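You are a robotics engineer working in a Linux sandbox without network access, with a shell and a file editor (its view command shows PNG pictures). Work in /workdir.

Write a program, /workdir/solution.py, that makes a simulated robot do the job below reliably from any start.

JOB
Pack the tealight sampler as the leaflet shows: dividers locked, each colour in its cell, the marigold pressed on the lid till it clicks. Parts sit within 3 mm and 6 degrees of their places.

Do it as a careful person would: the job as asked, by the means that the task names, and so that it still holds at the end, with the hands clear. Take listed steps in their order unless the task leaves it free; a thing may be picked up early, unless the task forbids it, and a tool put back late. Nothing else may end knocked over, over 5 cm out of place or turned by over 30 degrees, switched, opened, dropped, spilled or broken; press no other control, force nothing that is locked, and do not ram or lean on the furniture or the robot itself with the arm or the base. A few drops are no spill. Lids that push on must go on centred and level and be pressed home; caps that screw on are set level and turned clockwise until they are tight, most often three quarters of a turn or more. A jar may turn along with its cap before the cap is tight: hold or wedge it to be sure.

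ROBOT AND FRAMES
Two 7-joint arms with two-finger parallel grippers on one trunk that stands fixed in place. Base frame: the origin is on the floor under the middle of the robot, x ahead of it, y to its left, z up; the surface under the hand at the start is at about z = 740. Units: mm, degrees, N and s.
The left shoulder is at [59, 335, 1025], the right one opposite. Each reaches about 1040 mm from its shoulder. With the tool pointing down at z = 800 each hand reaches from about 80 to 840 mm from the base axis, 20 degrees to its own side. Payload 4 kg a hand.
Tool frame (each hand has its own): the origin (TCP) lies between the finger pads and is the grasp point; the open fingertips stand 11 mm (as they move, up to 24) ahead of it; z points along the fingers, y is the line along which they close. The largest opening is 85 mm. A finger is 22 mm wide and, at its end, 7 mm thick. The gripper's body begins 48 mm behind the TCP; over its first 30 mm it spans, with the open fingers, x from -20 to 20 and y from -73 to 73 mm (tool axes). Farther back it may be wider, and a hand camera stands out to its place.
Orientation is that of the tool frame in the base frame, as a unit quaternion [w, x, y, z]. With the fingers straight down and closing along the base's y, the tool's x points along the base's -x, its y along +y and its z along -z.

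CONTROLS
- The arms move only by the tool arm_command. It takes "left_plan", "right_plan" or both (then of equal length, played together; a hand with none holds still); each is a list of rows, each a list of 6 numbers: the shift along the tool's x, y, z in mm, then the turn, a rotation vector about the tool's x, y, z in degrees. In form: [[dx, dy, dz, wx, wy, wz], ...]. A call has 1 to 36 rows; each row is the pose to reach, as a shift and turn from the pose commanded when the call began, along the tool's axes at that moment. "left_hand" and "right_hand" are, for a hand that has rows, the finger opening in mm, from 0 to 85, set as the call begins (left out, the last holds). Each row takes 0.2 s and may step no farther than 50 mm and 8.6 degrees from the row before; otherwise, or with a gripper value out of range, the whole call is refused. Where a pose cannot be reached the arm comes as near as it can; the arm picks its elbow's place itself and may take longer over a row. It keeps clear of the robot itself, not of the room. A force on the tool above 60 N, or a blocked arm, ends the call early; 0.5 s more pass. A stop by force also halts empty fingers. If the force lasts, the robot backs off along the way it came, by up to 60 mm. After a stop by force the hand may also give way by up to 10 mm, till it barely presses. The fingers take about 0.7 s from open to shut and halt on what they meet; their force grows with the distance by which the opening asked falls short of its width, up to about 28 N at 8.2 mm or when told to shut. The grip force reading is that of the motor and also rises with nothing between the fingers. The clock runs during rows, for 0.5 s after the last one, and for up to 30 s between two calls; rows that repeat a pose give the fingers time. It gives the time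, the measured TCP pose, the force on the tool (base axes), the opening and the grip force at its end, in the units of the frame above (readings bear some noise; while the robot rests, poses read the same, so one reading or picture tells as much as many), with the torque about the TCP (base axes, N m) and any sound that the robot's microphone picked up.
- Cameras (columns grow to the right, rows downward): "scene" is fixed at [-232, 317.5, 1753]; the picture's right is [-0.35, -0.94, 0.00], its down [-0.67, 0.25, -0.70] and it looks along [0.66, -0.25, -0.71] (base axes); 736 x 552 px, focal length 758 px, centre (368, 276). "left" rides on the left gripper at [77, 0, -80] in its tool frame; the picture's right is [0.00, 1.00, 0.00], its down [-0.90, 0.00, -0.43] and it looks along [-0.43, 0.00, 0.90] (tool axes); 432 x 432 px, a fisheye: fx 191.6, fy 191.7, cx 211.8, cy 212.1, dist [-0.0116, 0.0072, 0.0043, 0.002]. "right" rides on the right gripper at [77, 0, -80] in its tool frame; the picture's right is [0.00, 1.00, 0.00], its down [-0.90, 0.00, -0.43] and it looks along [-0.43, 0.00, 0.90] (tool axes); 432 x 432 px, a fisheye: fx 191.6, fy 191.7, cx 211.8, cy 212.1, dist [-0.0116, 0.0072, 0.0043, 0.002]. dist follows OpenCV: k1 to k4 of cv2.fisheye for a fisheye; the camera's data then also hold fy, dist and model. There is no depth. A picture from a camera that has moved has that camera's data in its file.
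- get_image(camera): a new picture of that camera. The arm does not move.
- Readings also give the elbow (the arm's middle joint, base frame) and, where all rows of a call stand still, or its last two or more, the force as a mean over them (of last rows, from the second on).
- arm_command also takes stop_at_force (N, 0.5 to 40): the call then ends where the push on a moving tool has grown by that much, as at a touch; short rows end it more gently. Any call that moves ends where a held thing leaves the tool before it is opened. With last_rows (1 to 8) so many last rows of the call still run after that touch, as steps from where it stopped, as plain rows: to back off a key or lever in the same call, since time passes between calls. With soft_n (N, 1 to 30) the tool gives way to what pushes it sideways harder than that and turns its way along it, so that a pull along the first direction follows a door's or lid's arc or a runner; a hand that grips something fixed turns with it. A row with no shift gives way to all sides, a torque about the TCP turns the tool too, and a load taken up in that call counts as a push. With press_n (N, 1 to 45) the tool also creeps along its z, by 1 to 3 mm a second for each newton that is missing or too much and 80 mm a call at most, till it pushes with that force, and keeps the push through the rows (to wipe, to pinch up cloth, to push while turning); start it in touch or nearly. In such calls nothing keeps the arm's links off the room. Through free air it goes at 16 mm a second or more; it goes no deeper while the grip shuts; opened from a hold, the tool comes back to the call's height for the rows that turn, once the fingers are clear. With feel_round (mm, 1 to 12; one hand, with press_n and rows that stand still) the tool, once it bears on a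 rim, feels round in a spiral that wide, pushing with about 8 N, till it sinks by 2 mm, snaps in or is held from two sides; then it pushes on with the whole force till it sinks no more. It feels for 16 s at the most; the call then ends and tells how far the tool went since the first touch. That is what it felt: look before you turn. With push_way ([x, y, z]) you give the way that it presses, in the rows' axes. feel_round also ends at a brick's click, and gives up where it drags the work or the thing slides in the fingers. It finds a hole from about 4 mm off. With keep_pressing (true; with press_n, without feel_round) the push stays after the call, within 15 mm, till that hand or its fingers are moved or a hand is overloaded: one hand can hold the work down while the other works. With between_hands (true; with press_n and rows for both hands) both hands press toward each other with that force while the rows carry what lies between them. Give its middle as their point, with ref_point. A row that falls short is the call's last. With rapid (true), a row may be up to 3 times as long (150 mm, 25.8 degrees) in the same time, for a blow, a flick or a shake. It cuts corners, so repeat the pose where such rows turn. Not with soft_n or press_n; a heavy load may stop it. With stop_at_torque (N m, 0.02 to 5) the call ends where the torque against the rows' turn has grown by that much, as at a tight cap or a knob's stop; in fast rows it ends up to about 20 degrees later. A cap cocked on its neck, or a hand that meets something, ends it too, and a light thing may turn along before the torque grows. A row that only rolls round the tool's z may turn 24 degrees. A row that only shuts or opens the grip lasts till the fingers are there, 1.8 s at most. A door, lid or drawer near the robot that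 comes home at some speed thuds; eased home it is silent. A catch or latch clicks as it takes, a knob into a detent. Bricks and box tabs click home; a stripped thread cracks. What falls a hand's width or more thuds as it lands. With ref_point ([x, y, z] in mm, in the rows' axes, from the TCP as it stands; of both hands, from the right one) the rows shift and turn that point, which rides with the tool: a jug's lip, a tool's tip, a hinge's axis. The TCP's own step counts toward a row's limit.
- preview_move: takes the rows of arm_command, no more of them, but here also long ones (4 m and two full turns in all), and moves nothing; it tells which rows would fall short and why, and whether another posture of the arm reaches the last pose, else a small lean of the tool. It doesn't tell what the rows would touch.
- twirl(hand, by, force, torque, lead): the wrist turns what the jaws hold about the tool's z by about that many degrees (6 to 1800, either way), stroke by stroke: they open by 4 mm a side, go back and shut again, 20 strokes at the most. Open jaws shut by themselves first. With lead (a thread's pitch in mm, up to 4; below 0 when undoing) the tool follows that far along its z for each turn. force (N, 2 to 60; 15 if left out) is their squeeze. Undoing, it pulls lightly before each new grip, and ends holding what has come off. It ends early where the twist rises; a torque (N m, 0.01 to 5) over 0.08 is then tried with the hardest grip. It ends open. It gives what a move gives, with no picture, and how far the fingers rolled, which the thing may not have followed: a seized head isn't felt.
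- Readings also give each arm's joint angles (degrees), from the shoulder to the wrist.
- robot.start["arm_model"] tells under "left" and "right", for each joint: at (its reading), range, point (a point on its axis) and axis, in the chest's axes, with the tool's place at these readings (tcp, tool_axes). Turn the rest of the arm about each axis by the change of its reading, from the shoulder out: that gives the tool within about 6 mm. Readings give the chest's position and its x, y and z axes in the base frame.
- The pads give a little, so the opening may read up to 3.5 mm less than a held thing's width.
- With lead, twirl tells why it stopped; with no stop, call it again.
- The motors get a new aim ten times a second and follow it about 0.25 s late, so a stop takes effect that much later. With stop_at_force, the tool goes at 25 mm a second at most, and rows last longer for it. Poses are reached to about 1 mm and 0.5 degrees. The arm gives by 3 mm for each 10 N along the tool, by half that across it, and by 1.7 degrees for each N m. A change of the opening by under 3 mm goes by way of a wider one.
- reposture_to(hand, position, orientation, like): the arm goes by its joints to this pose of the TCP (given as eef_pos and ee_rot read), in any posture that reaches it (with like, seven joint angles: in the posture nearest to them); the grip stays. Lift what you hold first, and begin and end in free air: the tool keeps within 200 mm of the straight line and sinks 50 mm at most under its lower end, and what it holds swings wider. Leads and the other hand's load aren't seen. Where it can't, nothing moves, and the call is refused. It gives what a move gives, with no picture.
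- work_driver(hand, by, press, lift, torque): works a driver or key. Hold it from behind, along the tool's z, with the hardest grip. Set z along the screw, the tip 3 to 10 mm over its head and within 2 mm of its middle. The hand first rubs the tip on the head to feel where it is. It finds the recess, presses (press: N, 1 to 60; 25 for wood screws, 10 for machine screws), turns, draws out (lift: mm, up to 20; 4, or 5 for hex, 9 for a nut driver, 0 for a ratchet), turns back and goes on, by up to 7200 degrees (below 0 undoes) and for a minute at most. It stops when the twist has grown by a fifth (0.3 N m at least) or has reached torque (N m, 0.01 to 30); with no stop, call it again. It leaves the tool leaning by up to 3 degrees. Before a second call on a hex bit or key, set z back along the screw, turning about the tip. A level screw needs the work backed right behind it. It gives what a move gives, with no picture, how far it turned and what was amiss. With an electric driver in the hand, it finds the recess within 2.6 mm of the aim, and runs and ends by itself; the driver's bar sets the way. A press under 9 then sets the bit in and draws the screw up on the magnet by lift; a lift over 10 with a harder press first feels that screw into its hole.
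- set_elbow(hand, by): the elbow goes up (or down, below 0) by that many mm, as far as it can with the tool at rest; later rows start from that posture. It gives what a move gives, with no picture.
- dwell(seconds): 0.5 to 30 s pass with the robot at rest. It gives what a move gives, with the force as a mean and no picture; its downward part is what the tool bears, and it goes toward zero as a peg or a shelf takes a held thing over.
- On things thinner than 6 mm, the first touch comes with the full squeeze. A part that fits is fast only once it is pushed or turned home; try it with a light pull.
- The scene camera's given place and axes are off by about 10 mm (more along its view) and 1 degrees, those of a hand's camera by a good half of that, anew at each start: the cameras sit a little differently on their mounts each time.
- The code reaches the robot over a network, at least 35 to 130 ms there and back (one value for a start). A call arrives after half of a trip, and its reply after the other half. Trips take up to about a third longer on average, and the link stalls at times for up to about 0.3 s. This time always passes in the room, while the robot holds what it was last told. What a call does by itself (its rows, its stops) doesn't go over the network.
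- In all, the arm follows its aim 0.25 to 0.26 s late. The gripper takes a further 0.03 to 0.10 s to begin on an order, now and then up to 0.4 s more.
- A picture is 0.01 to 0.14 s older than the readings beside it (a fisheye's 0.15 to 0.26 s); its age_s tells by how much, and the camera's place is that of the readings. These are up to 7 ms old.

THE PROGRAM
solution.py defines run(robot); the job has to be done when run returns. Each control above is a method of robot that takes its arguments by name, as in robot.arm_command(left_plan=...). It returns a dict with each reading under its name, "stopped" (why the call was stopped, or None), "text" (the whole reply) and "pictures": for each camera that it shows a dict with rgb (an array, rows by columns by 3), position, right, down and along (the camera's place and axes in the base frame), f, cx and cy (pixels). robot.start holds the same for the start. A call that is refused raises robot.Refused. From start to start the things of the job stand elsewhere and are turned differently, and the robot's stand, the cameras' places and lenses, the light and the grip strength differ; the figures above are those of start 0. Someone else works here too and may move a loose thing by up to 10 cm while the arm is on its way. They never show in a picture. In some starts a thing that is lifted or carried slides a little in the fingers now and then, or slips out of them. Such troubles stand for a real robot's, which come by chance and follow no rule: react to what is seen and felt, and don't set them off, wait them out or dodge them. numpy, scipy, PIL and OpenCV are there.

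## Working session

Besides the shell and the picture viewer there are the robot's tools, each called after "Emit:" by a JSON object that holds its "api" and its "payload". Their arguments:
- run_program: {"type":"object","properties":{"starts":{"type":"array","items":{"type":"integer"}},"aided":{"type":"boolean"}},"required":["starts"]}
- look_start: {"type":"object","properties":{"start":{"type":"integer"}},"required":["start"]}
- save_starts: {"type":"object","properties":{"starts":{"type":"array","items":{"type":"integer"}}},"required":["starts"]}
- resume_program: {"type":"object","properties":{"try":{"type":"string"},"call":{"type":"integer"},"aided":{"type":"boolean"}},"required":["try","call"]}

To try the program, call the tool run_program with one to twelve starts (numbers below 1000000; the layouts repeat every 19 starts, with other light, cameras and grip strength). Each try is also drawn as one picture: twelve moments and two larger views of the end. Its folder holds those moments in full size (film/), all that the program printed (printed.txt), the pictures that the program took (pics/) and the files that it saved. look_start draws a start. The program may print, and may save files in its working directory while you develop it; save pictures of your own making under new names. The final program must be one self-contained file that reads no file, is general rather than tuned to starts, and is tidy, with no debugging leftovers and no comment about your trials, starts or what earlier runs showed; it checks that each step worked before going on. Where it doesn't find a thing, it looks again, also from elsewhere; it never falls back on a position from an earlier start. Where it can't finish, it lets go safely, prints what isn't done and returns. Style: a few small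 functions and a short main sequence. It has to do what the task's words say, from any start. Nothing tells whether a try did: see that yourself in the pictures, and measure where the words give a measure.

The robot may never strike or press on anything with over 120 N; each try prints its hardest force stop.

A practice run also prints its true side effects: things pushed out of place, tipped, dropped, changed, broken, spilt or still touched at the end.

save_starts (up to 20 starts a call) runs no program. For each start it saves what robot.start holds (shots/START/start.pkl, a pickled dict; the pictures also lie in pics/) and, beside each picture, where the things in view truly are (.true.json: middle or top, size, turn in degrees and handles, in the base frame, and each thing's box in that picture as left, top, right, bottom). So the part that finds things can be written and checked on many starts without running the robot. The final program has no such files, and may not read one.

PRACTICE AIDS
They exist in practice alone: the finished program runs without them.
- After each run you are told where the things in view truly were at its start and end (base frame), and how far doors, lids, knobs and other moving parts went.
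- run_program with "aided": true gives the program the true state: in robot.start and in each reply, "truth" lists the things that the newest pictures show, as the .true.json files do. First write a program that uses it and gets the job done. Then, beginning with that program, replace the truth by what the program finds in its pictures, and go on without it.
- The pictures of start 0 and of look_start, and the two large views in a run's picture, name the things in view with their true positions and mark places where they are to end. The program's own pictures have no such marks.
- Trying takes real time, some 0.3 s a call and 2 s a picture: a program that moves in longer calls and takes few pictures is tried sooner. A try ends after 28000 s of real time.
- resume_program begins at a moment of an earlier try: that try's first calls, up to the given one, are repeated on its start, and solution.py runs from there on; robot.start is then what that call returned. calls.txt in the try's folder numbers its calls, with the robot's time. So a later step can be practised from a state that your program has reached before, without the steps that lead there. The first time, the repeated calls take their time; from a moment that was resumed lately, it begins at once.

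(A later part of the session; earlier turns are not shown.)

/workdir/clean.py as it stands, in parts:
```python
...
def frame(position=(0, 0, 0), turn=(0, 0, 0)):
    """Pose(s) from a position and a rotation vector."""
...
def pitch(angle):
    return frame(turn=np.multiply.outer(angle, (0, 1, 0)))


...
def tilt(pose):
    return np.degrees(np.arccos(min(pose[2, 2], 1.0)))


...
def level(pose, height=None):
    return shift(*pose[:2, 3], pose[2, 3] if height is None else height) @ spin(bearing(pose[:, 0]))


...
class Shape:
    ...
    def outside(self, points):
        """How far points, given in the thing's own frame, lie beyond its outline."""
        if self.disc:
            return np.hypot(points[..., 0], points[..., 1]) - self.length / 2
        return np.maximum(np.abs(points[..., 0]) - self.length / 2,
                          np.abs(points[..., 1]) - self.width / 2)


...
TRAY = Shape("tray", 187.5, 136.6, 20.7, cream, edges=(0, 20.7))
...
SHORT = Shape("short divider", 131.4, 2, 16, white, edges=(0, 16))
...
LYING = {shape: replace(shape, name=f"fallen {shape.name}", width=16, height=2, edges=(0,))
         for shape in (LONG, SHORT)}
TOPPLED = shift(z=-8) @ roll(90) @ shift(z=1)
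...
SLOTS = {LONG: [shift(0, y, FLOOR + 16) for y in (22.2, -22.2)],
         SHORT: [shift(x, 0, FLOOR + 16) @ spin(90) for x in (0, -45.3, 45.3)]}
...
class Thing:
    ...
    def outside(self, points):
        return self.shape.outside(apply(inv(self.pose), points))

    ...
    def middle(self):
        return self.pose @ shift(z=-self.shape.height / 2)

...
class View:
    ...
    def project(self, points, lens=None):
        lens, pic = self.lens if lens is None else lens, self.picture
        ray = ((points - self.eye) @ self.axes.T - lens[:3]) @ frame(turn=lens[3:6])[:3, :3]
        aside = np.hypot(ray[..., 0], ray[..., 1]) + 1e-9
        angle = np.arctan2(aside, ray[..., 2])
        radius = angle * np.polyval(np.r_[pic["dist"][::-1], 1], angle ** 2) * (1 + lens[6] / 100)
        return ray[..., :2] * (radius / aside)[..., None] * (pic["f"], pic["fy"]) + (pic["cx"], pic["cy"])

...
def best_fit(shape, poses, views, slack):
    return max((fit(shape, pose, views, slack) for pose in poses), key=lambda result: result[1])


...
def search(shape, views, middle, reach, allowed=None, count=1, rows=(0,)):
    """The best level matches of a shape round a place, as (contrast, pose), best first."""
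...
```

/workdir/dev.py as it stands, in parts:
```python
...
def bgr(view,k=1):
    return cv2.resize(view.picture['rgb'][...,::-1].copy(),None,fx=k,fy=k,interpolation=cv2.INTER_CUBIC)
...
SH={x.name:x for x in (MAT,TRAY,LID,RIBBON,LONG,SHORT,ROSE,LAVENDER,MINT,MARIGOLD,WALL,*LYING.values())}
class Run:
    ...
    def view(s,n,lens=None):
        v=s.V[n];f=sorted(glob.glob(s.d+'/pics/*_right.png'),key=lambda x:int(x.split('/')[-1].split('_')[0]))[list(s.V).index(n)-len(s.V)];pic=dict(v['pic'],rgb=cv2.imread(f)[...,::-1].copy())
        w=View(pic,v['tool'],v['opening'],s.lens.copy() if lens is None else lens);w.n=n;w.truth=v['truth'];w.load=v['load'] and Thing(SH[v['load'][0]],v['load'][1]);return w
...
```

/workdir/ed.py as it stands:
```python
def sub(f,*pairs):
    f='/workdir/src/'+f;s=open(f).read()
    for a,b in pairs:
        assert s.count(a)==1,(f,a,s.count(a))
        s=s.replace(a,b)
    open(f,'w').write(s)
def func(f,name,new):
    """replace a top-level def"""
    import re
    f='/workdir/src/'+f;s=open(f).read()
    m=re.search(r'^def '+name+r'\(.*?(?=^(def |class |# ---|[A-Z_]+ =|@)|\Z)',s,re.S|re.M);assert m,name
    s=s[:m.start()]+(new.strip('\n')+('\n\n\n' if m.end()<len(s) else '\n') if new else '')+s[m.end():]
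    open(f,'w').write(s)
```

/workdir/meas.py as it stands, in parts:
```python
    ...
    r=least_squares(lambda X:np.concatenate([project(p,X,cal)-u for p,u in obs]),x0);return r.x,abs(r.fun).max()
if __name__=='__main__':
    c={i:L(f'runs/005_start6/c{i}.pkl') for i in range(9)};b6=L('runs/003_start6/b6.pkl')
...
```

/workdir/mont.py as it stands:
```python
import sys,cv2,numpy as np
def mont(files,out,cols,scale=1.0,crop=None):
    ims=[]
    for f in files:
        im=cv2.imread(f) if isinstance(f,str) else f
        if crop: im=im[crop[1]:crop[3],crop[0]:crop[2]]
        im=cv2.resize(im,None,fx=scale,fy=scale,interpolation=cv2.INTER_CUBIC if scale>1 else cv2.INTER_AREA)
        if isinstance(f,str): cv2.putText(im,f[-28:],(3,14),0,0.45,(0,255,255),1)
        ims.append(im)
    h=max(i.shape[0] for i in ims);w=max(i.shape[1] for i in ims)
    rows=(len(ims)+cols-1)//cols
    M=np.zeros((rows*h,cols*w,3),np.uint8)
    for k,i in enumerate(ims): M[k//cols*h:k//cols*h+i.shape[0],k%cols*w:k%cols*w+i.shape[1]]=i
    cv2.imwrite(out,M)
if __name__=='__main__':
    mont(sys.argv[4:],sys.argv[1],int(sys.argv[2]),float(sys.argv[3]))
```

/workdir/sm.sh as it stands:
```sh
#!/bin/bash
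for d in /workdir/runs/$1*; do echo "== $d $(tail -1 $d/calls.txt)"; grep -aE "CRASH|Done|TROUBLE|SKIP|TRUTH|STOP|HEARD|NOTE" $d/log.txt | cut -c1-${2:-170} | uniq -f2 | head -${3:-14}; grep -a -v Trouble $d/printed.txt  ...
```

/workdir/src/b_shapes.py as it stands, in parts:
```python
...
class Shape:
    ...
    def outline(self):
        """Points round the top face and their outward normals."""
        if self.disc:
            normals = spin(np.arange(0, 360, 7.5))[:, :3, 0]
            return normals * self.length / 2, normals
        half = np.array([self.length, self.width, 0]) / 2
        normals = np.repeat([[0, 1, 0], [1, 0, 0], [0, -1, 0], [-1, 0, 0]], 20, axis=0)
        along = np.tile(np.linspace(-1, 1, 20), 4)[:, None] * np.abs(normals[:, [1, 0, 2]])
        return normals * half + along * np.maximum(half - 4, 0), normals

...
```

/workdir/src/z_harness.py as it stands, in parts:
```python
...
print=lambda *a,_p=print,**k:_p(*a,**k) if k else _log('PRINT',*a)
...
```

Emit:
{"api": "run_program", "payload": {"starts": [21,22,24,25,28,30,31,33,34,35], "aided": true}}

```text
start 21: the program ran to its end; ended at 264 s after 135 calls; force stops 0; side effects: none; picture: runs/026_start21/film.png
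truly, at the start (base frame, mm): sampler tray middle [454.0, -450.0, 758.0], turned -90.0 degrees; long divider middle [284.0, -450.0, 760.0], turned -90.0 degrees; long divider middle [324.0, -450.0, 760.0], turned -90.0 degrees; short divider middle [319.0, -623.0, 760.0], turned 0.0 degrees; short divider middle [319.0, -665.0, 760.0], turned 0.0 degrees; short divider middle [319.0, -707.0, 760.0], turned 0.0 degrees; rose tealight middle [577.0, -196.0, 756.0], turned 118.0 degrees; lavender tealight middle [488.0, -261.0, 756.0], turned 69.0 degrees; mint tealight middle [441.0, -166.0, 756.0], turned 102.0 degrees; rose tealight middle [217.0, -344.0, 753.0], turned -141.0 degrees; lavender tealight middle [518.0, -87.0, 756.0], turned -70.0 degrees; mint tealight middle [293.0, -94.0, 756.0], turned 86.0 degrees; mint tealight middle [225.0, -142.0, 756.0], turned -23.0 degrees; lavender tealight middle [325.0, -296.0, 756.0], turned 97.0 degrees; rose tealight middle [326.0, -233.0, 756.0], turned 24.0 degrees; mint tealight middle [232.0, -416.0, 756.0], turned 123.0 degrees
truly, at the end (base frame, mm): sampler tray middle [487.0, -542.0, 758.0], turned -93.0 degrees; long divider middle [290.0, -452.0, 765.0], turned -91.0 degrees; long divider middle [464.0, -541.0, 759.0], turned -93.0 degrees; short divider middle [405.0, -572.0, 767.0], turned -1.0 degrees; short divider middle [336.0, -658.0, 765.0], turned -1.0 degrees; short divider middle [318.0, -710.0, 765.0], turned 0.0 degrees; rose tealight middle [577.0, -196.0, 756.0], turned 118.0 degrees; lavender tealight middle [488.0, -261.0, 756.0], turned 69.0 degrees; mint tealight middle [441.0, -166.0, 756.0], turned 102.0 degrees; rose tealight middle [217.0, -344.0, 753.0], turned -141.0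 degrees; lavender tealight middle [518.0, -87.0, 756.0], turned -70.0 degrees; mint tealight middle [293.0, -94.0, 756.0], turned 86.0 degrees; mint tealight middle [225.0, -142.0, 755.0], turned -23.0 degrees; lavender tealight middle [325.0, -296.0, 756.0], turned 97.0 degrees; rose tealight middle [326.0, -233.0, 756.0], turned 24.0 degrees; mint tealight middle [232.0, -416.0, 756.0], turned 123.0 degrees

start 22: the program ran to its end; ended at 187 s after 106 calls; force stops 0; side effects: none; picture: runs/026_start22/film.png
truly, at the start (base frame, mm): sampler tray middle [493.0, -414.0, 758.0], turned 6.0 degrees; long divider middle [334.0, -450.0, 760.0], turned -90.0 degrees; long divider middle [374.0, -450.0, 760.0], turned -90.0 degrees; short divider middle [369.0, -623.0, 760.0], turned 0.0 degrees; short divider middle [369.0, -665.0, 760.0], turned 0.0 degrees; short divider middle [369.0, -707.0, 760.0], turned 0.0 degrees; rose tealight middle [274.0, -370.0, 755.0], turned 12.0 degrees; lavender tealight middle [528.0, -160.0, 756.0], turned -173.0 degrees; mint tealight middle [527.0, -76.0, 756.0], turned 44.0 degrees; rose tealight middle [365.0, -287.0, 756.0], turned 120.0 degrees; lavender tealight middle [646.0, -168.0, 753.0], turned -163.0 degrees; mint tealight middle [485.0, -286.0, 756.0], turned 100.0 degrees; mint tealight middle [586.0, -181.0, 756.0], turned -9.0 degrees; lavender tealight middle [274.0, -210.0, 755.0], turned -101.0 degrees; rose tealight middle [606.0, -281.0, 756.0], turned -164.0 degrees; mint tealight middle [285.0, -146.0, 756.0], turned 157.0 degrees
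truly, at the end (base frame, mm): sampler tray middle [493.0, -414.0, 758.0], turned 6.0 degrees; long divider middle [335.0, -449.0, 763.0], turned -89.0 degrees; long divider middle [455.0, -410.0, 770.0], turned -148.0 degrees; short divider middle [418.0, -528.0, 749.0], turned -46.0 degrees; short divider middle [373.0, -647.0, 758.0], turned -3.0 degrees; short divider middle [393.0, -671.0, 758.0], turned -6.0 degrees; rose tealight middle [274.0, -370.0, 755.0], turned 12.0 degrees; lavender tealight middle [528.0, -160.0, 756.0], turned -173.0 degrees; mint tealight middle [527.0, -76.0, 756.0], turned 44.0 degrees; rose tealight middle [365.0, -287.0, 756.0], turned 120.0 degrees; lavender tealight middle [646.0, -168.0, 753.0], turned -163.0 degrees; mint tealight middle [485.0, -286.0, 756.0], turned 100.0 degrees; mint tealight middle [586.0, -181.0, 756.0], turned -9.0 degrees; lavender tealight middle [274.0, -210.0, 755.0], turned -101.0 degrees; rose tealight middle [606.0, -281.0, 756.0], turned -164.0 degrees; mint tealight middle [285.0, -146.0, 756.0], turned 157.0 degrees

start 24: the program ran to its end; ended at 237 s after 112 calls; force stops 0; side effects: none; picture: runs/026_start24/film.png
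truly, at the start (base frame, mm): sampler tray middle [460.0, -433.0, 758.0], turned 13.0 degrees; long divider middle [284.0, -450.0, 760.0], turned -90.0 degrees; long divider middle [324.0, -450.0, 760.0], turned -90.0 degrees; short divider middle [319.0, -623.0, 760.0], turned 0.0 degrees; short divider middle [319.0, -665.0, 760.0], turned 0.0 degrees; short divider middle [319.0, -707.0, 760.0], turned 0.0 degrees; rose tealight middle [425.0, -218.0, 756.0], turned -4.0 degrees; lavender tealight middle [354.0, -137.0, 756.0], turned 149.0 degrees; mint tealight middle [517.0, -308.0, 756.0], turned -116.0 degrees; rose tealight middle [460.0, -54.0, 755.0], turned 34.0 degrees; lavender tealight middle [448.0, -277.0, 756.0], turned -58.0 degrees; mint tealight middle [530.0, -79.0, 756.0], turned 83.0 degrees; mint tealight middle [648.0, -107.0, 748.0], turned -10.0 degrees; lavender tealight middle [217.0, -333.0, 753.0], turned 125.0 degrees; rose tealight middle [259.0, -88.0, 756.0], turned 61.0 degrees; mint tealight middle [287.0, -319.0, 756.0], turned -18.0 degrees
truly, at the end (base frame, mm): sampler tray middle [459.0, -434.0, 758.0], turned 13.0 degrees; long divider middle [464.0, -456.0, 759.0], turned 13.0 degrees; long divider middle [454.0, -412.0, 759.0], turned 13.0 degrees; short divider middle [459.0, -434.0, 759.0], turned -77.0 degrees; short divider middle [331.0, -632.0, 758.0], turned -9.0 degrees; short divider middle [371.0, -621.0, 759.0], turned -15.0 degrees; rose tealight middle [425.0, -218.0, 756.0], turned -4.0 degrees; lavender tealight middle [354.0, -137.0, 756.0], turned 149.0 degrees; mint tealight middle [517.0, -308.0, 756.0], turned -116.0 degrees; rose tealight middle [460.0, -54.0, 755.0], turned 34.0 degrees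; lavender tealight middle [448.0, -277.0, 756.0], turned -58.0 degrees; mint tealight middle [530.0, -79.0, 756.0], turned 83.0 degrees; mint tealight middle [648.0, -107.0, 748.0], turned -10.0 degrees; lavender tealight middle [217.0, -333.0, 753.0], turned 125.0 degrees; rose tealight middle [259.0, -88.0, 756.0], turned 61.0 degrees; mint tealight middle [287.0, -319.0, 756.0], turned -18.0 degrees

start 25: the program ran to its end; ended at 191 s after 107 calls; force stops 0; side effects: none; picture: runs/026_start25/film.png
truly, at the start (base frame, mm): sampler tray middle [454.0, -400.0, 758.0], turned -90.0 degrees; long divider middle [284.0, -400.0, 760.0], turned -90.0 degrees; long divider middle [324.0, -400.0, 760.0], turned -90.0 degrees; short divider middle [319.0, -573.0, 760.0], turned 0.0 degrees; short divider middle [319.0, -615.0, 760.0], turned 0.0 degrees; short divider middle [319.0, -657.0, 760.0], turned 0.0 degrees; rose tealight middle [569.0, -36.0, 756.0], turned -18.0 degrees; lavender tealight middle [375.0, -192.0, 756.0], turned -164.0 degrees; mint tealight middle [565.0, -147.0, 756.0], turned -180.0 degrees; rose tealight middle [506.0, -237.0, 756.0], turned -86.0 degrees; lavender tealight middle [263.0, -263.0, 756.0], turned -164.0 degrees; mint tealight middle [393.0, -250.0, 756.0], turned -177.0 degrees; mint tealight middle [232.0, -41.0, 756.0], turned 61.0 degrees; lavender tealight middle [557.0, -350.0, 756.0], turned -84.0 degrees; rose tealight middle [455.0, -16.0, 756.0], turned -19.0 degrees; mint tealight middle [318.0, -36.0, 756.0], turned -3.0 degrees
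truly, at the end (base frame, mm): sampler tray middle [454.0, -400.0, 758.0], turned -90.0 degrees; long divider middle [430.0, -400.0, 768.0], turned -90.0 degrees; long divider middle [340.0, -400.0, 753.0], turned -90.0 degrees; short divider middle [401.0, -482.0, 770.0], turned 3.0 degrees; short divider middle [434.0, -462.0, 770.0], turned 4.0 degrees; short divider middle [342.0, -607.0, 765.0], turned 0.0 degrees; rose tealight middle [569.0, -36.0, 756.0], turned -18.0 degrees; lavender tealight middle [375.0, -192.0, 756.0], turned -164.0 degrees; mint tealight middle [565.0, -147.0, 756.0], turned -180.0 degrees; rose tealight middle [506.0, -237.0, 756.0], turned -86.0 degrees; lavender tealight middle [263.0, -263.0, 756.0], turned -164.0 degrees; mint tealight middle [393.0, -250.0, 756.0], turned -177.0 degrees; mint tealight middle [232.0, -41.0, 756.0], turned 62.0 degrees; lavender tealight middle [557.0, -350.0, 756.0], turned -84.0 degrees; rose tealight middle [455.0, -16.0, 756.0], turned -19.0 degrees; mint tealight middle [318.0, -36.0, 756.0], turned -3.0 degrees

start 28: the program ran to its end; ended at 190 s after 102 calls; force stops 0; side effects: none; picture: runs/026_start28/film.png
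truly, at the start (base frame, mm): sampler tray middle [710.0, -68.0, 758.0], turned -45.0 degrees; long divider middle [590.0, -188.0, 760.0], turned -45.0 degrees; long divider middle [618.0, -160.0, 760.0], turned -45.0 degrees; short divider middle [737.0, -286.0, 760.0], turned 45.0 degrees; short divider middle [767.0, -315.0, 760.0], turned 45.0 degrees; short divider middle [796.0, -345.0, 760.0], turned 45.0 degrees; rose tealight middle [462.0, 102.0, 756.0], turned -129.0 degrees; lavender tealight middle [562.0, 202.0, 756.0], turned -176.0 degrees; mint tealight middle [477.0, 210.0, 756.0], turned -18.0 degrees; rose tealight middle [308.0, 51.0, 756.0], turned 169.0 degrees; lavender tealight middle [455.0, -91.0, 756.0], turned -95.0 degrees; mint tealight middle [626.0, 143.0, 756.0], turned -98.0 degrees; mint tealight middle [383.0, 5.0, 756.0], turned -2.0 degrees; lavender tealight middle [622.0, 59.0, 756.0], turned -125.0 degrees; rose tealight middle [735.0, 56.0, 756.0], turned 52.0 degrees; mint tealight middle [408.0, 187.0, 756.0], turned 70.0 degrees
truly, at the end (base frame, mm): sampler tray middle [710.0, -68.0, 758.0], turned -45.0 degrees; long divider middle [602.0, -177.0, 765.0], turned -45.0 degrees; long divider middle [686.0, -92.0, 775.0], turned -44.0 degrees; short divider middle [737.0, -286.0, 760.0], turned 45.0 degrees; short divider middle [759.0, -253.0, 765.0], turned 45.0 degrees; short divider middle [697.0, -81.0, 778.0], turned 44.0 degrees; rose tealight middle [462.0, 102.0, 756.0], turned -129.0 degrees; lavender tealight middle [562.0, 202.0, 756.0], turned -176.0 degrees; mint tealight middle [477.0, 210.0, 756.0], turned -18.0 degrees; rose tealight middle [308.0, 51.0, 756.0], turned 169.0 degrees; lavender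 tealight middle [455.0, -91.0, 756.0], turned -95.0 degrees; mint tealight middle [626.0, 143.0, 756.0], turned -98.0 degrees; mint tealight middle [383.0, 5.0, 756.0], turned -2.0 degrees; lavender tealight middle [622.0, 59.0, 756.0], turned -125.0 degrees; rose tealight middle [735.0, 56.0, 756.0], turned 52.0 degrees; mint tealight middle [408.0, 187.0, 756.0], turned 70.0 degrees

start 30: the program ran to its end; ended at 204 s after 105 calls; force stops 0; side effects: none; picture: runs/026_start30/film.png
truly, at the start (base frame, mm): sampler tray middle [733.0, -53.0, 758.0], turned -27.0 degrees; long divider middle [590.0, -188.0, 760.0], turned -45.0 degrees; long divider middle [618.0, -160.0, 760.0], turned -45.0 degrees; short divider middle [737.0, -286.0, 760.0], turned 45.0 degrees; short divider middle [767.0, -315.0, 760.0], turned 45.0 degrees; short divider middle [796.0, -345.0, 760.0], turned 45.0 degrees; rose tealight middle [475.0, 16.0, 756.0], turned 16.0 degrees; lavender tealight middle [398.0, 183.0, 754.0], turned 117.0 degrees; mint tealight middle [559.0, 153.0, 756.0], turned -37.0 degrees; rose tealight middle [668.0, 128.0, 756.0], turned 143.0 degrees; lavender tealight middle [605.0, 64.0, 756.0], turned 88.0 degrees; mint tealight middle [549.0, -238.0, 754.0], turned 107.0 degrees; mint tealight middle [393.0, 65.0, 756.0], turned 143.0 degrees; lavender tealight middle [601.0, -288.0, 754.0], turned 106.0 degrees; rose tealight middle [626.0, 213.0, 753.0], turned -106.0 degrees; mint tealight middle [421.0, -91.0, 756.0], turned 167.0 degrees
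truly, at the end (base frame, mm): sampler tray middle [734.0, -52.0, 758.0], turned -27.0 degrees; long divider middle [590.0, -188.0, 760.0], turned -45.0 degrees; long divider middle [724.0, -72.0, 759.0], turned -27.0 degrees; short divider middle [735.0, -52.0, 759.0], turned 64.0 degrees; short divider middle [766.0, -274.0, 764.0], turned 48.0 degrees; short divider middle [775.0, -284.0, 764.0], turned 49.0 degrees; rose tealight middle [475.0, 16.0, 756.0], turned 16.0 degrees; lavender tealight middle [397.0, 183.0, 754.0], turned 117.0 degrees; mint tealight middle [559.0, 153.0, 756.0], turned -37.0 degrees; rose tealight middle [668.0, 128.0, 756.0], turned 143.0 degrees; lavender tealight middle [605.0, 64.0, 756.0], turned 88.0 degrees; mint tealight middle [549.0, -238.0, 754.0], turned 107.0 degrees; mint tealight middle [393.0, 65.0, 756.0], turned 143.0 degrees; lavender tealight middle [601.0, -288.0, 754.0], turned 106.0 degrees; rose tealight middle [626.0, 213.0, 753.0], turned -106.0 degrees; mint tealight middle [421.0, -91.0, 756.0], turned 167.0 degrees

start 31: the program ran to its end; ended at 231 s after 110 calls; force stops 0; side effects: none; picture: runs/026_start31/film.png
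truly, at the start (base frame, mm): sampler tray middle [514.0, -357.0, 758.0], turned 3.0 degrees; long divider middle [334.0, -400.0, 760.0], turned -90.0 degrees; long divider middle [374.0, -400.0, 760.0], turned -90.0 degrees; short divider middle [369.0, -573.0, 760.0], turned 0.0 degrees; short divider middle [369.0, -615.0, 760.0], turned 0.0 degrees; short divider middle [369.0, -657.0, 760.0], turned 0.0 degrees; rose tealight middle [637.0, -142.0, 754.0], turned -92.0 degrees; lavender tealight middle [399.0, -1.0, 754.0], turned 134.0 degrees; mint tealight middle [536.0, -200.0, 756.0], turned 8.0 degrees; rose tealight middle [482.0, -33.0, 756.0], turned 105.0 degrees; lavender tealight middle [431.0, -245.0, 756.0], turned 174.0 degrees; mint tealight middle [601.0, -501.0, 756.0], turned -10.0 degrees; mint tealight middle [369.0, -70.0, 756.0], turned 161.0 degrees; lavender tealight middle [285.0, -377.0, 756.0], turned 167.0 degrees; rose tealight middle [284.0, -209.0, 756.0], turned -8.0 degrees; mint tealight middle [344.0, -172.0, 756.0], turned -90.0 degrees
truly, at the end (base frame, mm): sampler tray middle [514.0, -358.0, 758.0], turned 3.0 degrees; long divider middle [515.0, -381.0, 759.0], turned 3.0 degrees; long divider middle [513.0, -336.0, 759.0], turned -177.0 degrees; short divider middle [514.0, -358.0, 759.0], turned -87.0 degrees; short divider middle [400.0, -530.0, 755.0], turned -27.0 degrees; short divider middle [559.0, -353.0, 770.0], turned -88.0 degrees; rose tealight middle [637.0, -142.0, 754.0], turned -92.0 degrees; lavender tealight middle [399.0, -1.0, 754.0], turned 133.0 degrees; mint tealight middle [536.0, -200.0, 756.0], turned 8.0 degrees; rose tealight middle [482.0, -33.0, 756.0], turned 105.0 degrees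; lavender tealight middle [431.0, -245.0, 756.0], turned 174.0 degrees; mint tealight middle [601.0, -501.0, 756.0], turned -10.0 degrees; mint tealight middle [369.0, -70.0, 756.0], turned 161.0 degrees; lavender tealight middle [285.0, -377.0, 756.0], turned 167.0 degrees; rose tealight middle [284.0, -209.0, 756.0], turned -8.0 degrees; mint tealight middle [344.0, -172.0, 756.0], turned -91.0 degrees

start 33: the program ran to its end; ended at 190 s after 106 calls; force stops 0; side effects: none; picture: runs/026_start33/film.png
truly, at the start (base frame, mm): sampler tray middle [466.0, -478.0, 758.0], turned 66.0 degrees; long divider middle [284.0, -450.0, 760.0], turned -90.0 degrees; long divider middle [324.0, -450.0, 760.0], turned -90.0 degrees; short divider middle [319.0, -623.0, 760.0], turned 0.0 degrees; short divider middle [319.0, -665.0, 760.0], turned 0.0 degrees; short divider middle [319.0, -707.0, 760.0], turned 0.0 degrees; rose tealight middle [530.0, -220.0, 756.0], turned -79.0 degrees; lavender tealight middle [591.0, -120.0, 753.0], turned 11.0 degrees; mint tealight middle [590.0, -192.0, 753.0], turned -81.0 degrees; rose tealight middle [529.0, -165.0, 756.0], turned 178.0 degrees; lavender tealight middle [354.0, -191.0, 756.0], turned 142.0 degrees; mint tealight middle [430.0, -238.0, 756.0], turned -75.0 degrees; mint tealight middle [287.0, -83.0, 756.0], turned -177.0 degrees; lavender tealight middle [224.0, -533.0, 755.0], turned -18.0 degrees; rose tealight middle [230.0, -294.0, 756.0], turned -128.0 degrees; mint tealight middle [462.0, -94.0, 756.0], turned -43.0 degrees
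truly, at the end (base frame, mm): sampler tray middle [466.0, -478.0, 758.0], turned 66.0 degrees; long divider middle [423.0, -474.0, 769.0], turned -106.0 degrees; long divider middle [344.0, -452.0, 756.0], turned -93.0 degrees; short divider middle [445.0, -493.0, 771.0], turned -21.0 degrees; short divider middle [383.0, -591.0, 756.0], turned -12.0 degrees; short divider middle [349.0, -658.0, 764.0], turned -4.0 degrees; rose tealight middle [530.0, -220.0, 756.0], turned -79.0 degrees; lavender tealight middle [591.0, -120.0, 753.0], turned 11.0 degrees; mint tealight middle [590.0, -192.0, 753.0], turned -81.0 degrees; rose tealight middle [529.0, -165.0, 756.0], turned 178.0 degrees; lavender tealight middle [354.0, -191.0, 756.0], turned 142.0 degrees; mint tealight middle [430.0, -238.0, 756.0], turned -75.0 degrees; mint tealight middle [287.0, -83.0, 756.0], turned -177.0 degrees; lavender tealight middle [224.0, -533.0, 755.0], turned -18.0 degrees; rose tealight middle [230.0, -294.0, 756.0], turned -128.0 degrees; mint tealight middle [462.0, -94.0, 756.0], turned -43.0 degrees

start 34: the program ran to its end; ended at 223 s after 108 calls; force stops 0; side effects: none; picture: runs/026_start34/film.png
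truly, at the start (base frame, mm): sampler tray middle [509.0, -433.0, 758.0], turned 6.0 degrees; long divider middle [334.0, -450.0, 760.0], turned -90.0 degrees; long divider middle [374.0, -450.0, 760.0], turned -90.0 degrees; short divider middle [369.0, -623.0, 760.0], turned 0.0 degrees; short divider middle [369.0, -665.0, 760.0], turned 0.0 degrees; short divider middle [369.0, -707.0, 760.0], turned 0.0 degrees; rose tealight middle [638.0, -174.0, 754.0], turned 75.0 degrees; lavender tealight middle [322.0, -53.0, 754.0], turned 77.0 degrees; mint tealight middle [551.0, -143.0, 756.0], turned 67.0 degrees; rose tealight middle [477.0, -54.0, 755.0], turned 167.0 degrees; lavender tealight middle [409.0, -150.0, 756.0], turned -119.0 degrees; mint tealight middle [570.0, -69.0, 756.0], turned 100.0 degrees; mint tealight middle [343.0, -220.0, 756.0], turned -153.0 degrees; lavender tealight middle [388.0, -89.0, 756.0], turned -166.0 degrees; rose tealight middle [272.0, -144.0, 754.0], turned -169.0 degrees; mint tealight middle [295.0, -283.0, 756.0], turned -2.0 degrees
truly, at the end (base frame, mm): sampler tray middle [509.0, -433.0, 758.0], turned 7.0 degrees; long divider middle [511.0, -456.0, 759.0], turned 7.0 degrees; long divider middle [506.0, -411.0, 759.0], turned -173.0 degrees; short divider middle [508.0, -433.0, 759.0], turned -83.0 degrees; short divider middle [369.0, -672.0, 758.0], turned 0.0 degrees; short divider middle [402.0, -654.0, 758.0], turned -12.0 degrees; rose tealight middle [638.0, -174.0, 754.0], turned 75.0 degrees; lavender tealight middle [322.0, -53.0, 754.0], turned 77.0 degrees; mint tealight middle [551.0, -143.0, 756.0], turned 67.0 degrees; rose tealight middle [477.0, -54.0, 755.0], turned 167.0 degrees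; lavender tealight middle [409.0, -150.0, 756.0], turned -119.0 degrees; mint tealight middle [570.0, -69.0, 756.0], turned 101.0 degrees; mint tealight middle [343.0, -220.0, 756.0], turned -153.0 degrees; lavender tealight middle [388.0, -89.0, 756.0], turned -166.0 degrees; rose tealight middle [271.0, -144.0, 754.0], turned -169.0 degrees; mint tealight middle [295.0, -283.0, 756.0], turned -2.0 degrees

start 35: the program ran to its end; ended at 232 s after 107 calls; force stops 0; side effects: none; picture: runs/026_start35/film.png
truly, at the start (base frame, mm): sampler tray middle [733.0, -42.0, 758.0], turned 138.0 degrees; long divider middle [590.0, -188.0, 760.0], turned -45.0 degrees; long divider middle [618.0, -160.0, 760.0], turned -45.0 degrees; short divider middle [737.0, -286.0, 760.0], turned 45.0 degrees; short divider middle [767.0, -315.0, 760.0], turned 45.0 degrees; short divider middle [796.0, -345.0, 760.0], turned 45.0 degrees; rose tealight middle [414.0, 175.0, 756.0], turned -28.0 degrees; lavender tealight middle [600.0, -69.0, 756.0], turned 104.0 degrees; mint tealight middle [570.0, 295.0, 748.0], turned -123.0 degrees; rose tealight middle [653.0, 105.0, 756.0], turned -13.0 degrees; lavender tealight middle [465.0, 235.0, 756.0], turned 49.0 degrees; mint tealight middle [485.0, 154.0, 756.0], turned -138.0 degrees; mint tealight middle [523.0, -216.0, 753.0], turned 48.0 degrees; lavender tealight middle [613.0, 47.0, 756.0], turned -58.0 degrees; rose tealight middle [532.0, 92.0, 756.0], turned 98.0 degrees; mint tealight middle [584.0, 124.0, 756.0], turned -48.0 degrees
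truly, at the end (base frame, mm): sampler tray middle [733.0, -41.0, 758.0], turned 138.0 degrees; long divider middle [748.0, -25.0, 759.0], turned -42.0 degrees; long divider middle [718.0, -58.0, 759.0], turned -42.0 degrees; short divider middle [733.0, -41.0, 759.0], turned 48.0 degrees; short divider middle [766.0, -64.0, 776.0], turned 48.0 degrees; short divider middle [726.0, -103.0, 776.0], turned 47.0 degrees; rose tealight middle [414.0, 175.0, 756.0], turned -28.0 degrees; lavender tealight middle [600.0, -69.0, 756.0], turned 104.0 degrees; mint tealight middle [570.0, 295.0, 748.0], turned -123.0 degrees; rose tealight middle [653.0, 105.0, 756.0], turned -13.0 degrees; lavender tealight middle [465.0, 235.0, 756.0], turned 49.0 degrees; mint tealight middle [485.0, 154.0, 756.0], turned -138.0 degrees; mint tealight middle [523.0, -216.0, 753.0], turned 48.0 degrees; lavender tealight middle [613.0, 47.0, 756.0], turned -58.0 degrees; rose tealight middle [532.0, 92.0, 756.0], turned 98.0 degrees; mint tealight middle [584.0, 124.0, 756.0], turned -48.0 degrees
```

```bash
cd /workdir && ./sm.sh 026 150 12 | grep -vE "NOTE (drop|cpu)"; cat > drops.py <<'E'
from dev import *
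def cases(prefix='026'):
    out=[]
    for d in sorted(glob.glob(f'runs/{prefix}_start*')):
        R=Run(d.split('/')[1]);fallen=[]
        for c,name,kw,r in R.D['calls']:
            if name=='locked': locked=r['n']
            if name!='drop': continue
            views=[R.view(n) for n in r['views']];shape=SH[r['shape']]
            L=[t for t in views[0].truth if t['name']==shape.name]
            known=[np.array(p)[:3,3]-(0,0,8) for n,p in r['loose'] if 'divider' in n]+[(r['tray']@slot)[:3,3]-(0,0,8) for slot in [s for ss in SLOTS.values() for s in ss][:locked]]+fallen
            L=[t for t in L if min([norm(t['centre']-k) for k in known]+[99])>4] or L
            t=min(L,key=lambda t:norm(t['centre']-r['near'][:3,3]))
            out.append(dict(r,run=d[-2:],views=views,shape=shape,true=t,locked=locked,fallen=list(fallen)));fallen.append(np.array(t['centre']))
    return out
if __name__=='__main__':
    C=cases();ims=[]
    for i,c in enumerate(C):
        t=c['true'];v=c['views'][0];u=v.project(np.array([t['centre']],float))[0].astype(int)
        im=np.pad(bgr(v),((100,100),(100,100),(0,0)))[u[1]:u[1]+200,u[0]+40:u[0]+160].copy()
        cv2.putText(im,f"{i} z{t['centre'][2]:.0f} t{t['tilt']}",(2,12),0,.4,(0,255,255),1);ims.append(im)
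    print(t,len(C));mont(ims,'m.png',10,1.3)
E
python3 drops.py
```

```text
== /workdir/runs/026_start21 135 263.5 s get_image
  27   64 TROUBLE the views of the tray do not agree [ -6  28   2 102  26  61  56]
== /workdir/runs/026_start22 106 187.4 s get_image
== /workdir/runs/026_start24 112 237.3 s get_image
== /workdir/runs/026_start25 107 191.4 s get_image
== /workdir/runs/026_start28 102 190.1 s get_image
  68  140 TROUBLE the short divider left the fingers [ -4  62 -15  51  11  64  38]
== /workdir/runs/026_start30 105 204.4 s get_image
  53  123 TROUBLE the long divider left the fingers [ 33  45  17  92   3  38 -69]
== /workdir/runs/026_start31 110 230.9 s get_image
== /workdir/runs/026_start33 106 190.4 s get_image
== /workdir/runs/026_start34 108 223.2 s get_image
== /workdir/runs/026_start35 107 232.1 s get_image
{'name': 'short divider', 'centre': [726.0, -103.0, 776.0], 'size': [132.0, 2.0, 16.0], 'yaw': 47.0, 'tilt': 3, 'foot_top_z': [765.0, 787.0]} 34
```

View /workdir/m.png

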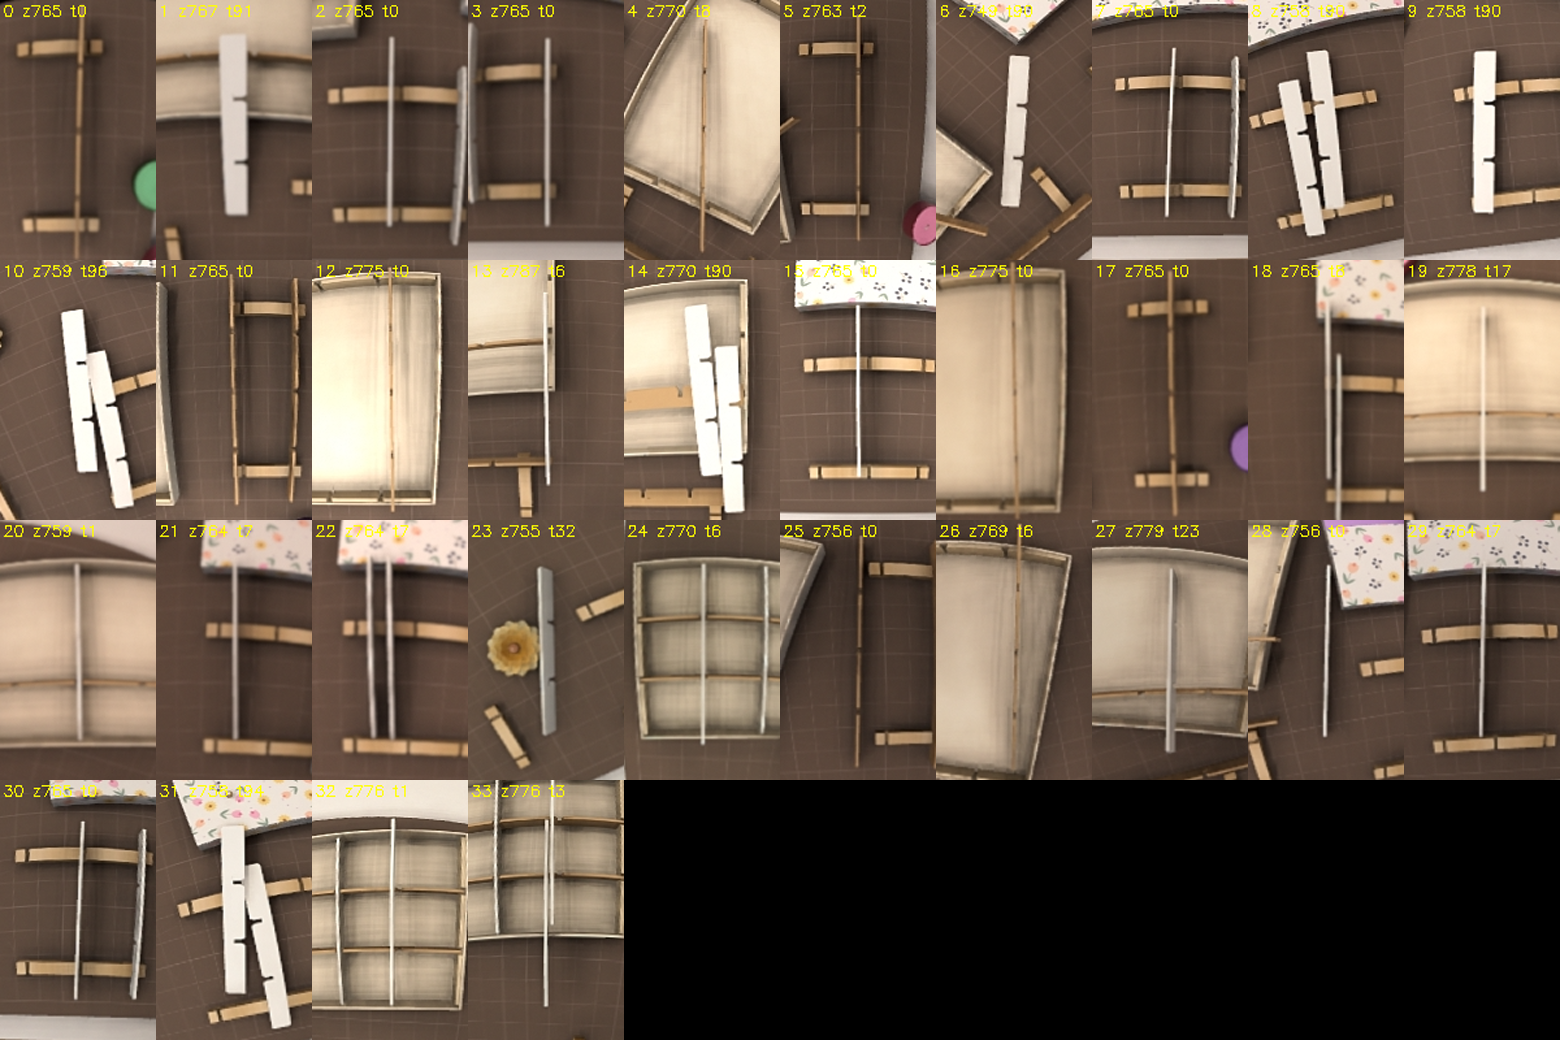

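```bash
cd /workdir && cat > t13.py <<'E'
from drops import *
import dev
from concurrent.futures import ProcessPoolExecutor
def paper(rgb): return (rgb[...,2]-0.7*rgb[...,0])/130
def along_sight(view,pose,height):
    ray=pose[:3,3]-view.eye
    return frame(ray*(height-pose[2,3])/ray[2])@pose
def finder(c,tone=None):
    shape=c['shape'];views=c['views'];tray=Thing(TRAY,c['tray'])
    known=[Thing(SH[n],p) for n,p in c['loose'] if n==shape.name]+[Thing(s,c['tray']@slot) for s,slot in [(s,x) for s,ss in SLOTS.items() for x in ss][:c['locked']] if s is shape]
    def allowed(P): return np.all([np.abs(tray.outside(P))>3]+[t.outside(P)>3 for t in known]+[norm(P[...,:2]-f[:2],axis=-1)>9 for f in c['fallen']],axis=0)
    res=[]
    for base in (shape,LYING[shape]):
        form=replace(base,tone=tone) if tone and shape is SHORT else base
        for contrast,pose in search(form,views[:1],level(c['near'],768),110,allowed,count=2):
            starts=[along_sight(views[0],pose,h+form.height)@pitch(p) for h in (750,760,770) for p in (0,-10,10)]
            T,q=best_fit(form,starts,views,(8,5,6,15,6,3))
            res.append((q,contrast,base,T))
    return res
def job(i):
    c=C[i];t=time.time();res=finder(c,paper if sys.argv[1]=='p' else None);tr=c['true']
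    res.sort(key=lambda r:-r[0]);s=f"{i:2d} {c['shape'].name[0]} t{tr['tilt']:3d} "
    for q,k,form,T in res[:3]:
        mid=Thing(form,T).middle();e=(np.array(tr['centre'])-mid[:3,3])@level(T)[:3,:3];tl=tilt(T if form is c['shape'] else T@inv(TOPPLED))
        s+=f"| {form.name[0]} q{q:.2f} c{k:.2f} e{e.round().astype(int)} t{tl:.0f} "
    return s+'%.0fs'%(time.time()-t)
C=cases()
if __name__=='__main__':
    with ProcessPoolExecutor(os.cpu_count()) as ex:
        for s in ex.map(job,range(len(C))): print(s)
E
nproc; OMP_NUM_THREADS=1 python3 t13.py p
```

```text
2
 0 l t  0 | l q0.85 c0.16 e[48  0  0] t1 | l q0.78 c0.17 e[0 3 0] t18 | f q0.18 c0.08 e[-13 -89  12] t118 4s
 1 s t 91 | f q0.96 c0.30 e[0 0 1] t90 | s q0.75 c0.18 e[-2 -8  8] t15 | f q0.42 c0.22 e[18  0  6] t90 4s
 2 s t  0 | s q1.00 c0.30 e[ 0 -1  0] t1 | f q0.50 c0.24 e[ -17 -106   -2] t70 | f q0.47 c0.25 e[-45 -87   6] t83 4s
 3 s t  0 | s q0.97 c0.30 e[0 0 1] t1 | s q0.94 c0.25 e[-17 -57   1] t25 | f q0.24 c0.22 e[ -5 -88  -7] t66 4s
 4 l t  8 | l q0.88 c0.17 e[0 1 1] t8 | l q0.86 c0.14 e[0 1 1] t8 | f q0.38 c0.07 e[ 34 -31   5] t98 6s
 5 l t  2 | l q0.95 c0.15 e[1 1 0] t3 | l q0.80 c0.14 e[49  1 -1] t3 | f q0.20 c0.07 e[14 70 18] t61 4s
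 6 s t 90 | f q0.97 c0.28 e[0 0 0] t89 | f q0.57 c0.21 e[45  0  0] t89 | s q0.38 c0.16 e[-90  61  -8] t10 5s
 7 s t  0 | s q0.97 c0.32 e[0 1 1] t5 | s q0.57 c0.26 e[-35   0  -3] t6 | f q0.21 c0.26 e[  4 -96  -2] t47 4s
 8 s t 90 | f q0.98 c0.29 e[1 0 0] t89 | f q0.97 c0.31 e[-21  23   0] t89 | s q0.76 c0.23 e[ 1 -8  8] t4 4s
 9 s t 90 | f q0.97 c0.43 e[ 0 -1  0] t89 | s q0.76 c0.28 e[0 7 8] t2 | f q0.47 c0.30 e[44 -1  1] t90 5s
10 s t 96 | f q0.96 c0.38 e[0 0 0] t84 | f q0.93 c0.28 e[-37 -17   1] t89 | s q0.75 c0.31 e[0 7 9] t2 4s
11 l t  0 | l q0.93 c0.24 e[0 0 0] t1 | f q0.72 c0.10 e[-1 63 -5] t104 | l q0.41 c0.21 e[-22   0   1] t1 5s
12 l t  0 | l q0.93 c0.19 e[  1 -94   9] t27 | l q0.84 c0.20 e[0 2 0] t9 | f q0.34 c0.10 e[ 41 -88   0] t122 4s
13 s t  6 | s q0.99 c0.39 e[ 1 -1  1] t8 | f q0.70 c0.17 e[ 92 -77  25] t92 | f q0.58 c0.16 e[133  34  44] t96 5s
14 s t 90 | f q0.98 c0.30 e[ 0 -1  0] t90 | f q0.97 c0.35 e[33 18  1] t88 | s q0.75 c0.26 e[ 0 -8  8] t7 4s
15 s t  0 | s q0.98 c0.50 e[ 1 -1  1] t2 | f q0.76 c0.25 e[17 79  2] t88 | s q0.61 c0.38 e[-10  -1   0] t3 5s
16 l t  0 | l q0.68 c0.09 e[0 1 1] t5 | f q0.51 c0.06 e[ 2 70  3] t90 | l q0.17 c0.09 e[-12 -94  17] t5 5s
17 l t  0 | l q0.82 c0.15 e[48  1  0] t5 | l q0.81 c0.18 e[-1  3 -1] t25 | f q0.68 c0.08 e[ 0 92 -5] t109 5s
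18 s t  8 | s q0.82 c0.21 e[39 11  5] t24 | s q0.72 c0.18 e[0 0 0] t9 | f q0.65 c0.12 e[56 68 10] t93 4s
19 s t 17 | s q0.73 c0.18 e[0 0 1] t18 | s q0.52 c0.15 e[ 33   0 -11] t17 | f q0.48 c0.08 e[-35 -22 -12] t82 5s
20 s t  1 | s q0.85 c0.18 e[-2  0 -1] t2 | s q0.37 c0.14 e[28 -1  1] t4 | f q0.30 c0.13 e[-40 107   7] t103 5s
21 s t  7 | s q0.71 c0.20 e[-2 -1  1] t8 | f q0.60 c0.11 e[33 77  7] t94 | f q0.49 c0.12 e[ 37 107   5] t94 5s
22 s t  7 | s q0.67 c0.23 e[-1 -3  0] t23 | f q0.55 c0.12 e[23 74  3] t89 | f q0.53 c0.15 e[ 21 108   5] t91 4s
23 s t 32 | f q0.97 c0.18 e[ 0  1 -1] t139 | s q0.86 c0.24 e[0 4 2] t0 | f q0.45 c0.14 e[45  1  0] t139 4s
24 s t  6 | s q0.99 c0.18 e[0 0 1] t7 | f q0.30 c0.19 e[-117   77   19] t125 | s q0.29 c0.15 e[-106   72   17] t1 4s
25 l t  0 | l q0.96 c0.13 e[0 0 0] t4 | f q0.74 c0.06 e[-24  62 -13] t102 | f q0.49 c0.06 e[  3 -63  13] t124 4s
26 l t  6 | l q0.91 c0.13 e[-17 -83  14] t15 | l q0.87 c0.13 e[-17 -82  14] t8 | f q0.66 c0.06 e[ 19 -79  13] t120 4s
27 s t 23 | s q1.00 c0.15 e[-1  1  2] t18 | s q0.70 c0.14 e[-34 110  23] t11 | f q0.66 c0.12 e[  34 -115   18] t94 4s
28 s t  0 | s q0.98 c0.27 e[0 0 1] t1 | f q0.53 c0.16 e[79 40 -3] t80 | s q0.44 c0.21 e[-22   0   0] t0 4s
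29 s t  7 | s q0.99 c0.24 e[20 75  9] t12 | s q0.75 c0.23 e[1 0 0] t7 | f q0.75 c0.13 e[16 72  2] t93 5s
30 s t  0 | s q1.00 c0.32 e[0 0 0] t1 | s q0.86 c0.28 e[37  0  1] t2 | f q0.38 c0.25 e[-21 -80 -26] t76 4s
31 s t 94 | f q0.97 c0.29 e[-1  1  0] t86 | f q0.84 c0.27 e[33 18  0] t92 | s q0.80 c0.22 e[0 8 8] t11 5s
32 s t  1 | s q0.95 c0.28 e[ 2  1 -1] t1 | s q0.42 c0.21 e[-24   0   0] t1 | f q0.25 c0.17 e[-71  88  24] t89 4s
33 s t  3 | s q0.97 c0.21 e[ 0 -1  0] t6 | s q0.63 c0.20 e[-49   2  -2] t3 | f q0.59 c0.10 e[-66  76   8] t99 4s
```

```bash
cd /workdir && python3 - <<'E'
from ed import *
sub('b_shapes.py',('''        normals = np.repeat([[0, 1, 0], [1, 0, 0], [0, -1, 0], [-1, 0, 0]], 20, axis=0)
        along = np.tile(np.linspace(-1, 1, 20), 4)[:, None] * np.abs(normals[:, [1, 0, 2]])
''','''        counts = (20, 20, 20, 20) if self.width > 20 or self.height == 0 else (35, 5, 35, 5)
        normals = np.repeat([[0, 1, 0], [1, 0, 0], [0, -1, 0], [-1, 0, 0]], counts, axis=0)
        along = np.concatenate([np.linspace(-1, 1, count) for count in counts])[:, None] * np.abs(normals[:, [1, 0, 2]])
'''))
E
sed -i 's/T,q=best_fit(form,starts,views,(8,5,6,15,6,3))/T,q=best_fit(form,starts,views,(8,5,6,8,6,3));T,q=best_fit(form,[T@roll(r) for r in (0,-20,20)],views,(8,5,6,8,6,3))/; s/norm(P\[...,:2\]-f\[:2\],axis=-1)>9/norm(P[...,:2]-f[:2],axis=-1)>(9 if norm(f-c["true"]["centre"])<50 else 60)/' t13.py; OMP_NUM_THREADS=1 python3 t13.py p | cut -c1-100
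```

```text
 0 l t  0 | l q0.83 c0.17 e[0 0 0] t1 | l q0.79 c0.16 e[48  0  1] t0 | f q0.24 c0.09 e[118  14  22] 
 1 s t 91 | f q0.96 c0.30 e[0 0 1] t91 | f q0.75 c0.22 e[19  0  6] t90 | s q0.56 c0.18 e[-2 -8  8] t
 2 s t  0 | s q0.99 c0.30 e[ 0 -1  0] t1 | f q0.88 c0.24 e[-18 -91 -28] t59 | f q0.87 c0.23 e[ 12 -9
 3 s t  0 | s q0.97 c0.25 e[0 0 0] t1 | f q0.87 c0.22 e[-32 -76 -33] t61 | f q0.77 c0.22 e[ -1 -76 -
 4 l t  8 | l q0.75 c0.14 e[0 1 1] t8 | l q0.75 c0.17 e[0 1 1] t7 | f q0.23 c0.07 e[ 37 -28  12] t13
 5 l t  2 | l q0.87 c0.15 e[1 1 1] t2 | l q0.71 c0.14 e[49  1 -1] t2 | f q0.34 c0.07 e[10 63 -2] t55
 6 s t 90 | f q0.97 c0.28 e[0 0 0] t88 | f q0.74 c0.21 e[23  0  0] t90 | s q0.48 c0.16 e[-87  58  -8
 7 s t  0 | s q0.98 c0.32 e[0 1 0] t5 | f q0.86 c0.26 e[  8 -73 -46] t76 | f q0.85 c0.26 e[-22 -75 -
 8 s t 90 | f q0.97 c0.31 e[-21  23   0] t90 | f q0.97 c0.29 e[1 0 0] t89 | s q0.59 c0.24 e[-21  29 
 9 s t 90 | f q0.98 c0.43 e[0 0 1] t91 | f q0.62 c0.30 e[45 -1  1] t89 | s q0.57 c0.28 e[0 7 8] t1 8
10 s t 96 | f q0.95 c0.38 e[0 0 1] t85 | f q0.90 c0.28 e[-38 -17   1] t89 | s q0.59 c0.31 e[0 6 9] t
11 l t  0 | l q0.93 c0.24 e[0 1 0] t4 | l q0.74 c0.21 e[-22   1   0] t3 | f q0.55 c0.10 e[ 0 63 -6] 
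12 l t  0 | l q0.89 c0.17 e[0 0 1] t6 | l q0.89 c0.20 e[0 0 1] t6 | f q0.36 c0.09 e[ 50 -85  -2] t12
13 s t  6 | s q1.00 c0.39 e[ 1 -2  0] t14 | s q0.99 c0.33 e[1 1 0] t10 | f q0.60 c0.17 e[ 92 -78  24
14 s t 90 | f q0.98 c0.29 e[ 0 -1  0] t89 | s q0.63 c0.25 e[-45  97  13] t2 | s q0.59 c0.24 e[ 0 -7 
15 s t  0 | s q0.99 c0.50 e[ 0 -1  0] t3 | s q0.99 c0.38 e[ 0 -1  0] t4 | f q0.85 c0.32 e[ -13 -100 
16 l t  0 | l q0.58 c0.09 e[ 0 -1  0] t11 | l q0.45 c0.09 e[-18 -94  14] t30 | f q0.24 c0.06 e[-8 87
17 l t  0 | l q0.80 c0.18 e[-1 -1  0] t4 | l q0.75 c0.15 e[48  0  0] t5 | f q0.35 c0.07 e[ 12 -77  2
18 s t  8 | s q0.92 c0.21 e[39  8  5] t3 | s q0.87 c0.18 e[0 0 0] t9 | f q0.54 c0.12 e[61 61 -2] t11
19 s t 17 | s q0.89 c0.18 e[0 0 1] t18 | s q0.70 c0.15 e[28  0 -9] t18 | f q0.49 c0.08 e[-35 -22 -12
20 s t  1 | s q0.85 c0.18 e[0 0 1] t1 | s q0.69 c0.14 e[23  0  1] t0 | f q0.44 c0.17 e[-27 105  15] 
21 s t  7 | s q0.88 c0.20 e[-1  0  1] t7 | s q0.60 c0.16 e[-45   0  -4] t7 | f q0.49 c0.11 e[27 75 -
22 s t  7 | s q0.87 c0.23 e[-2 -1  1] t8 | s q0.62 c0.20 e[-37   0  -4] t11 | f q0.52 c0.12 e[24 74 
23 s t 32 | f q0.98 c0.18 e[0 1 0] t139 | s q0.87 c0.24 e[0 3 1] t8 | f q0.76 c0.14 e[20  1  0] t139
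24 s t  6 | s q1.00 c0.18 e[ 0 -1  0] t11 | s q0.50 c0.15 e[-112   74   16] t19 | f q0.46 c0.19 e[-1
25 l t  0 | l q0.91 c0.13 e[0 0 1] t0 | l q0.69 c0.11 e[-27   0   1] t1 | f q0.55 c0.06 e[-24  62 -1
26 l t  6 | l q0.74 c0.10 e[ 32 -81  14] t7 | f q0.55 c0.06 e[ 12 -72  -4] t128 | l q0.40 c0.10 e[ 2
27 s t 23 | s q1.00 c0.15 e[-1  0  1] t22 | s q0.61 c0.14 e[-35 108  24] t2 | f q0.56 c0.12 e[  34 -
28 s t  0 | s q0.98 c0.27 e[0 2 0] t9 | s q0.75 c0.21 e[-22   0   0] t0 | f q0.60 c0.16 e[83 38 -7] 
29 s t  7 | s q0.94 c0.20 e[0 0 1] t8 | s q0.93 c0.23 e[0 0 1] t8 | f q0.59 c0.13 e[16 73  2] t107 7
30 s t  0 | s q1.00 c0.32 e[ 0 -2  0] t12 | s q0.74 c0.28 e[34 -1 -1] t5 | f q0.69 c0.25 e[ 35 -77 -
31 s t 94 | f q0.97 c0.29 e[-1  0  0] t85 | f q0.88 c0.27 e[33 18  0] t90 | s q0.61 c0.22 e[0 8 7] t
32 s t  1 | s q0.96 c0.28 e[0 2 0] t10 | s q0.74 c0.21 e[-25   0   0] t3 | f q0.44 c0.17 e[-70  86  
33 s t  3 | s q0.95 c0.21 e[0 1 0] t9 | s q0.65 c0.17 e[33  1 -2] t9 | f q0.27 c0.11 e[   6 -116   2
```

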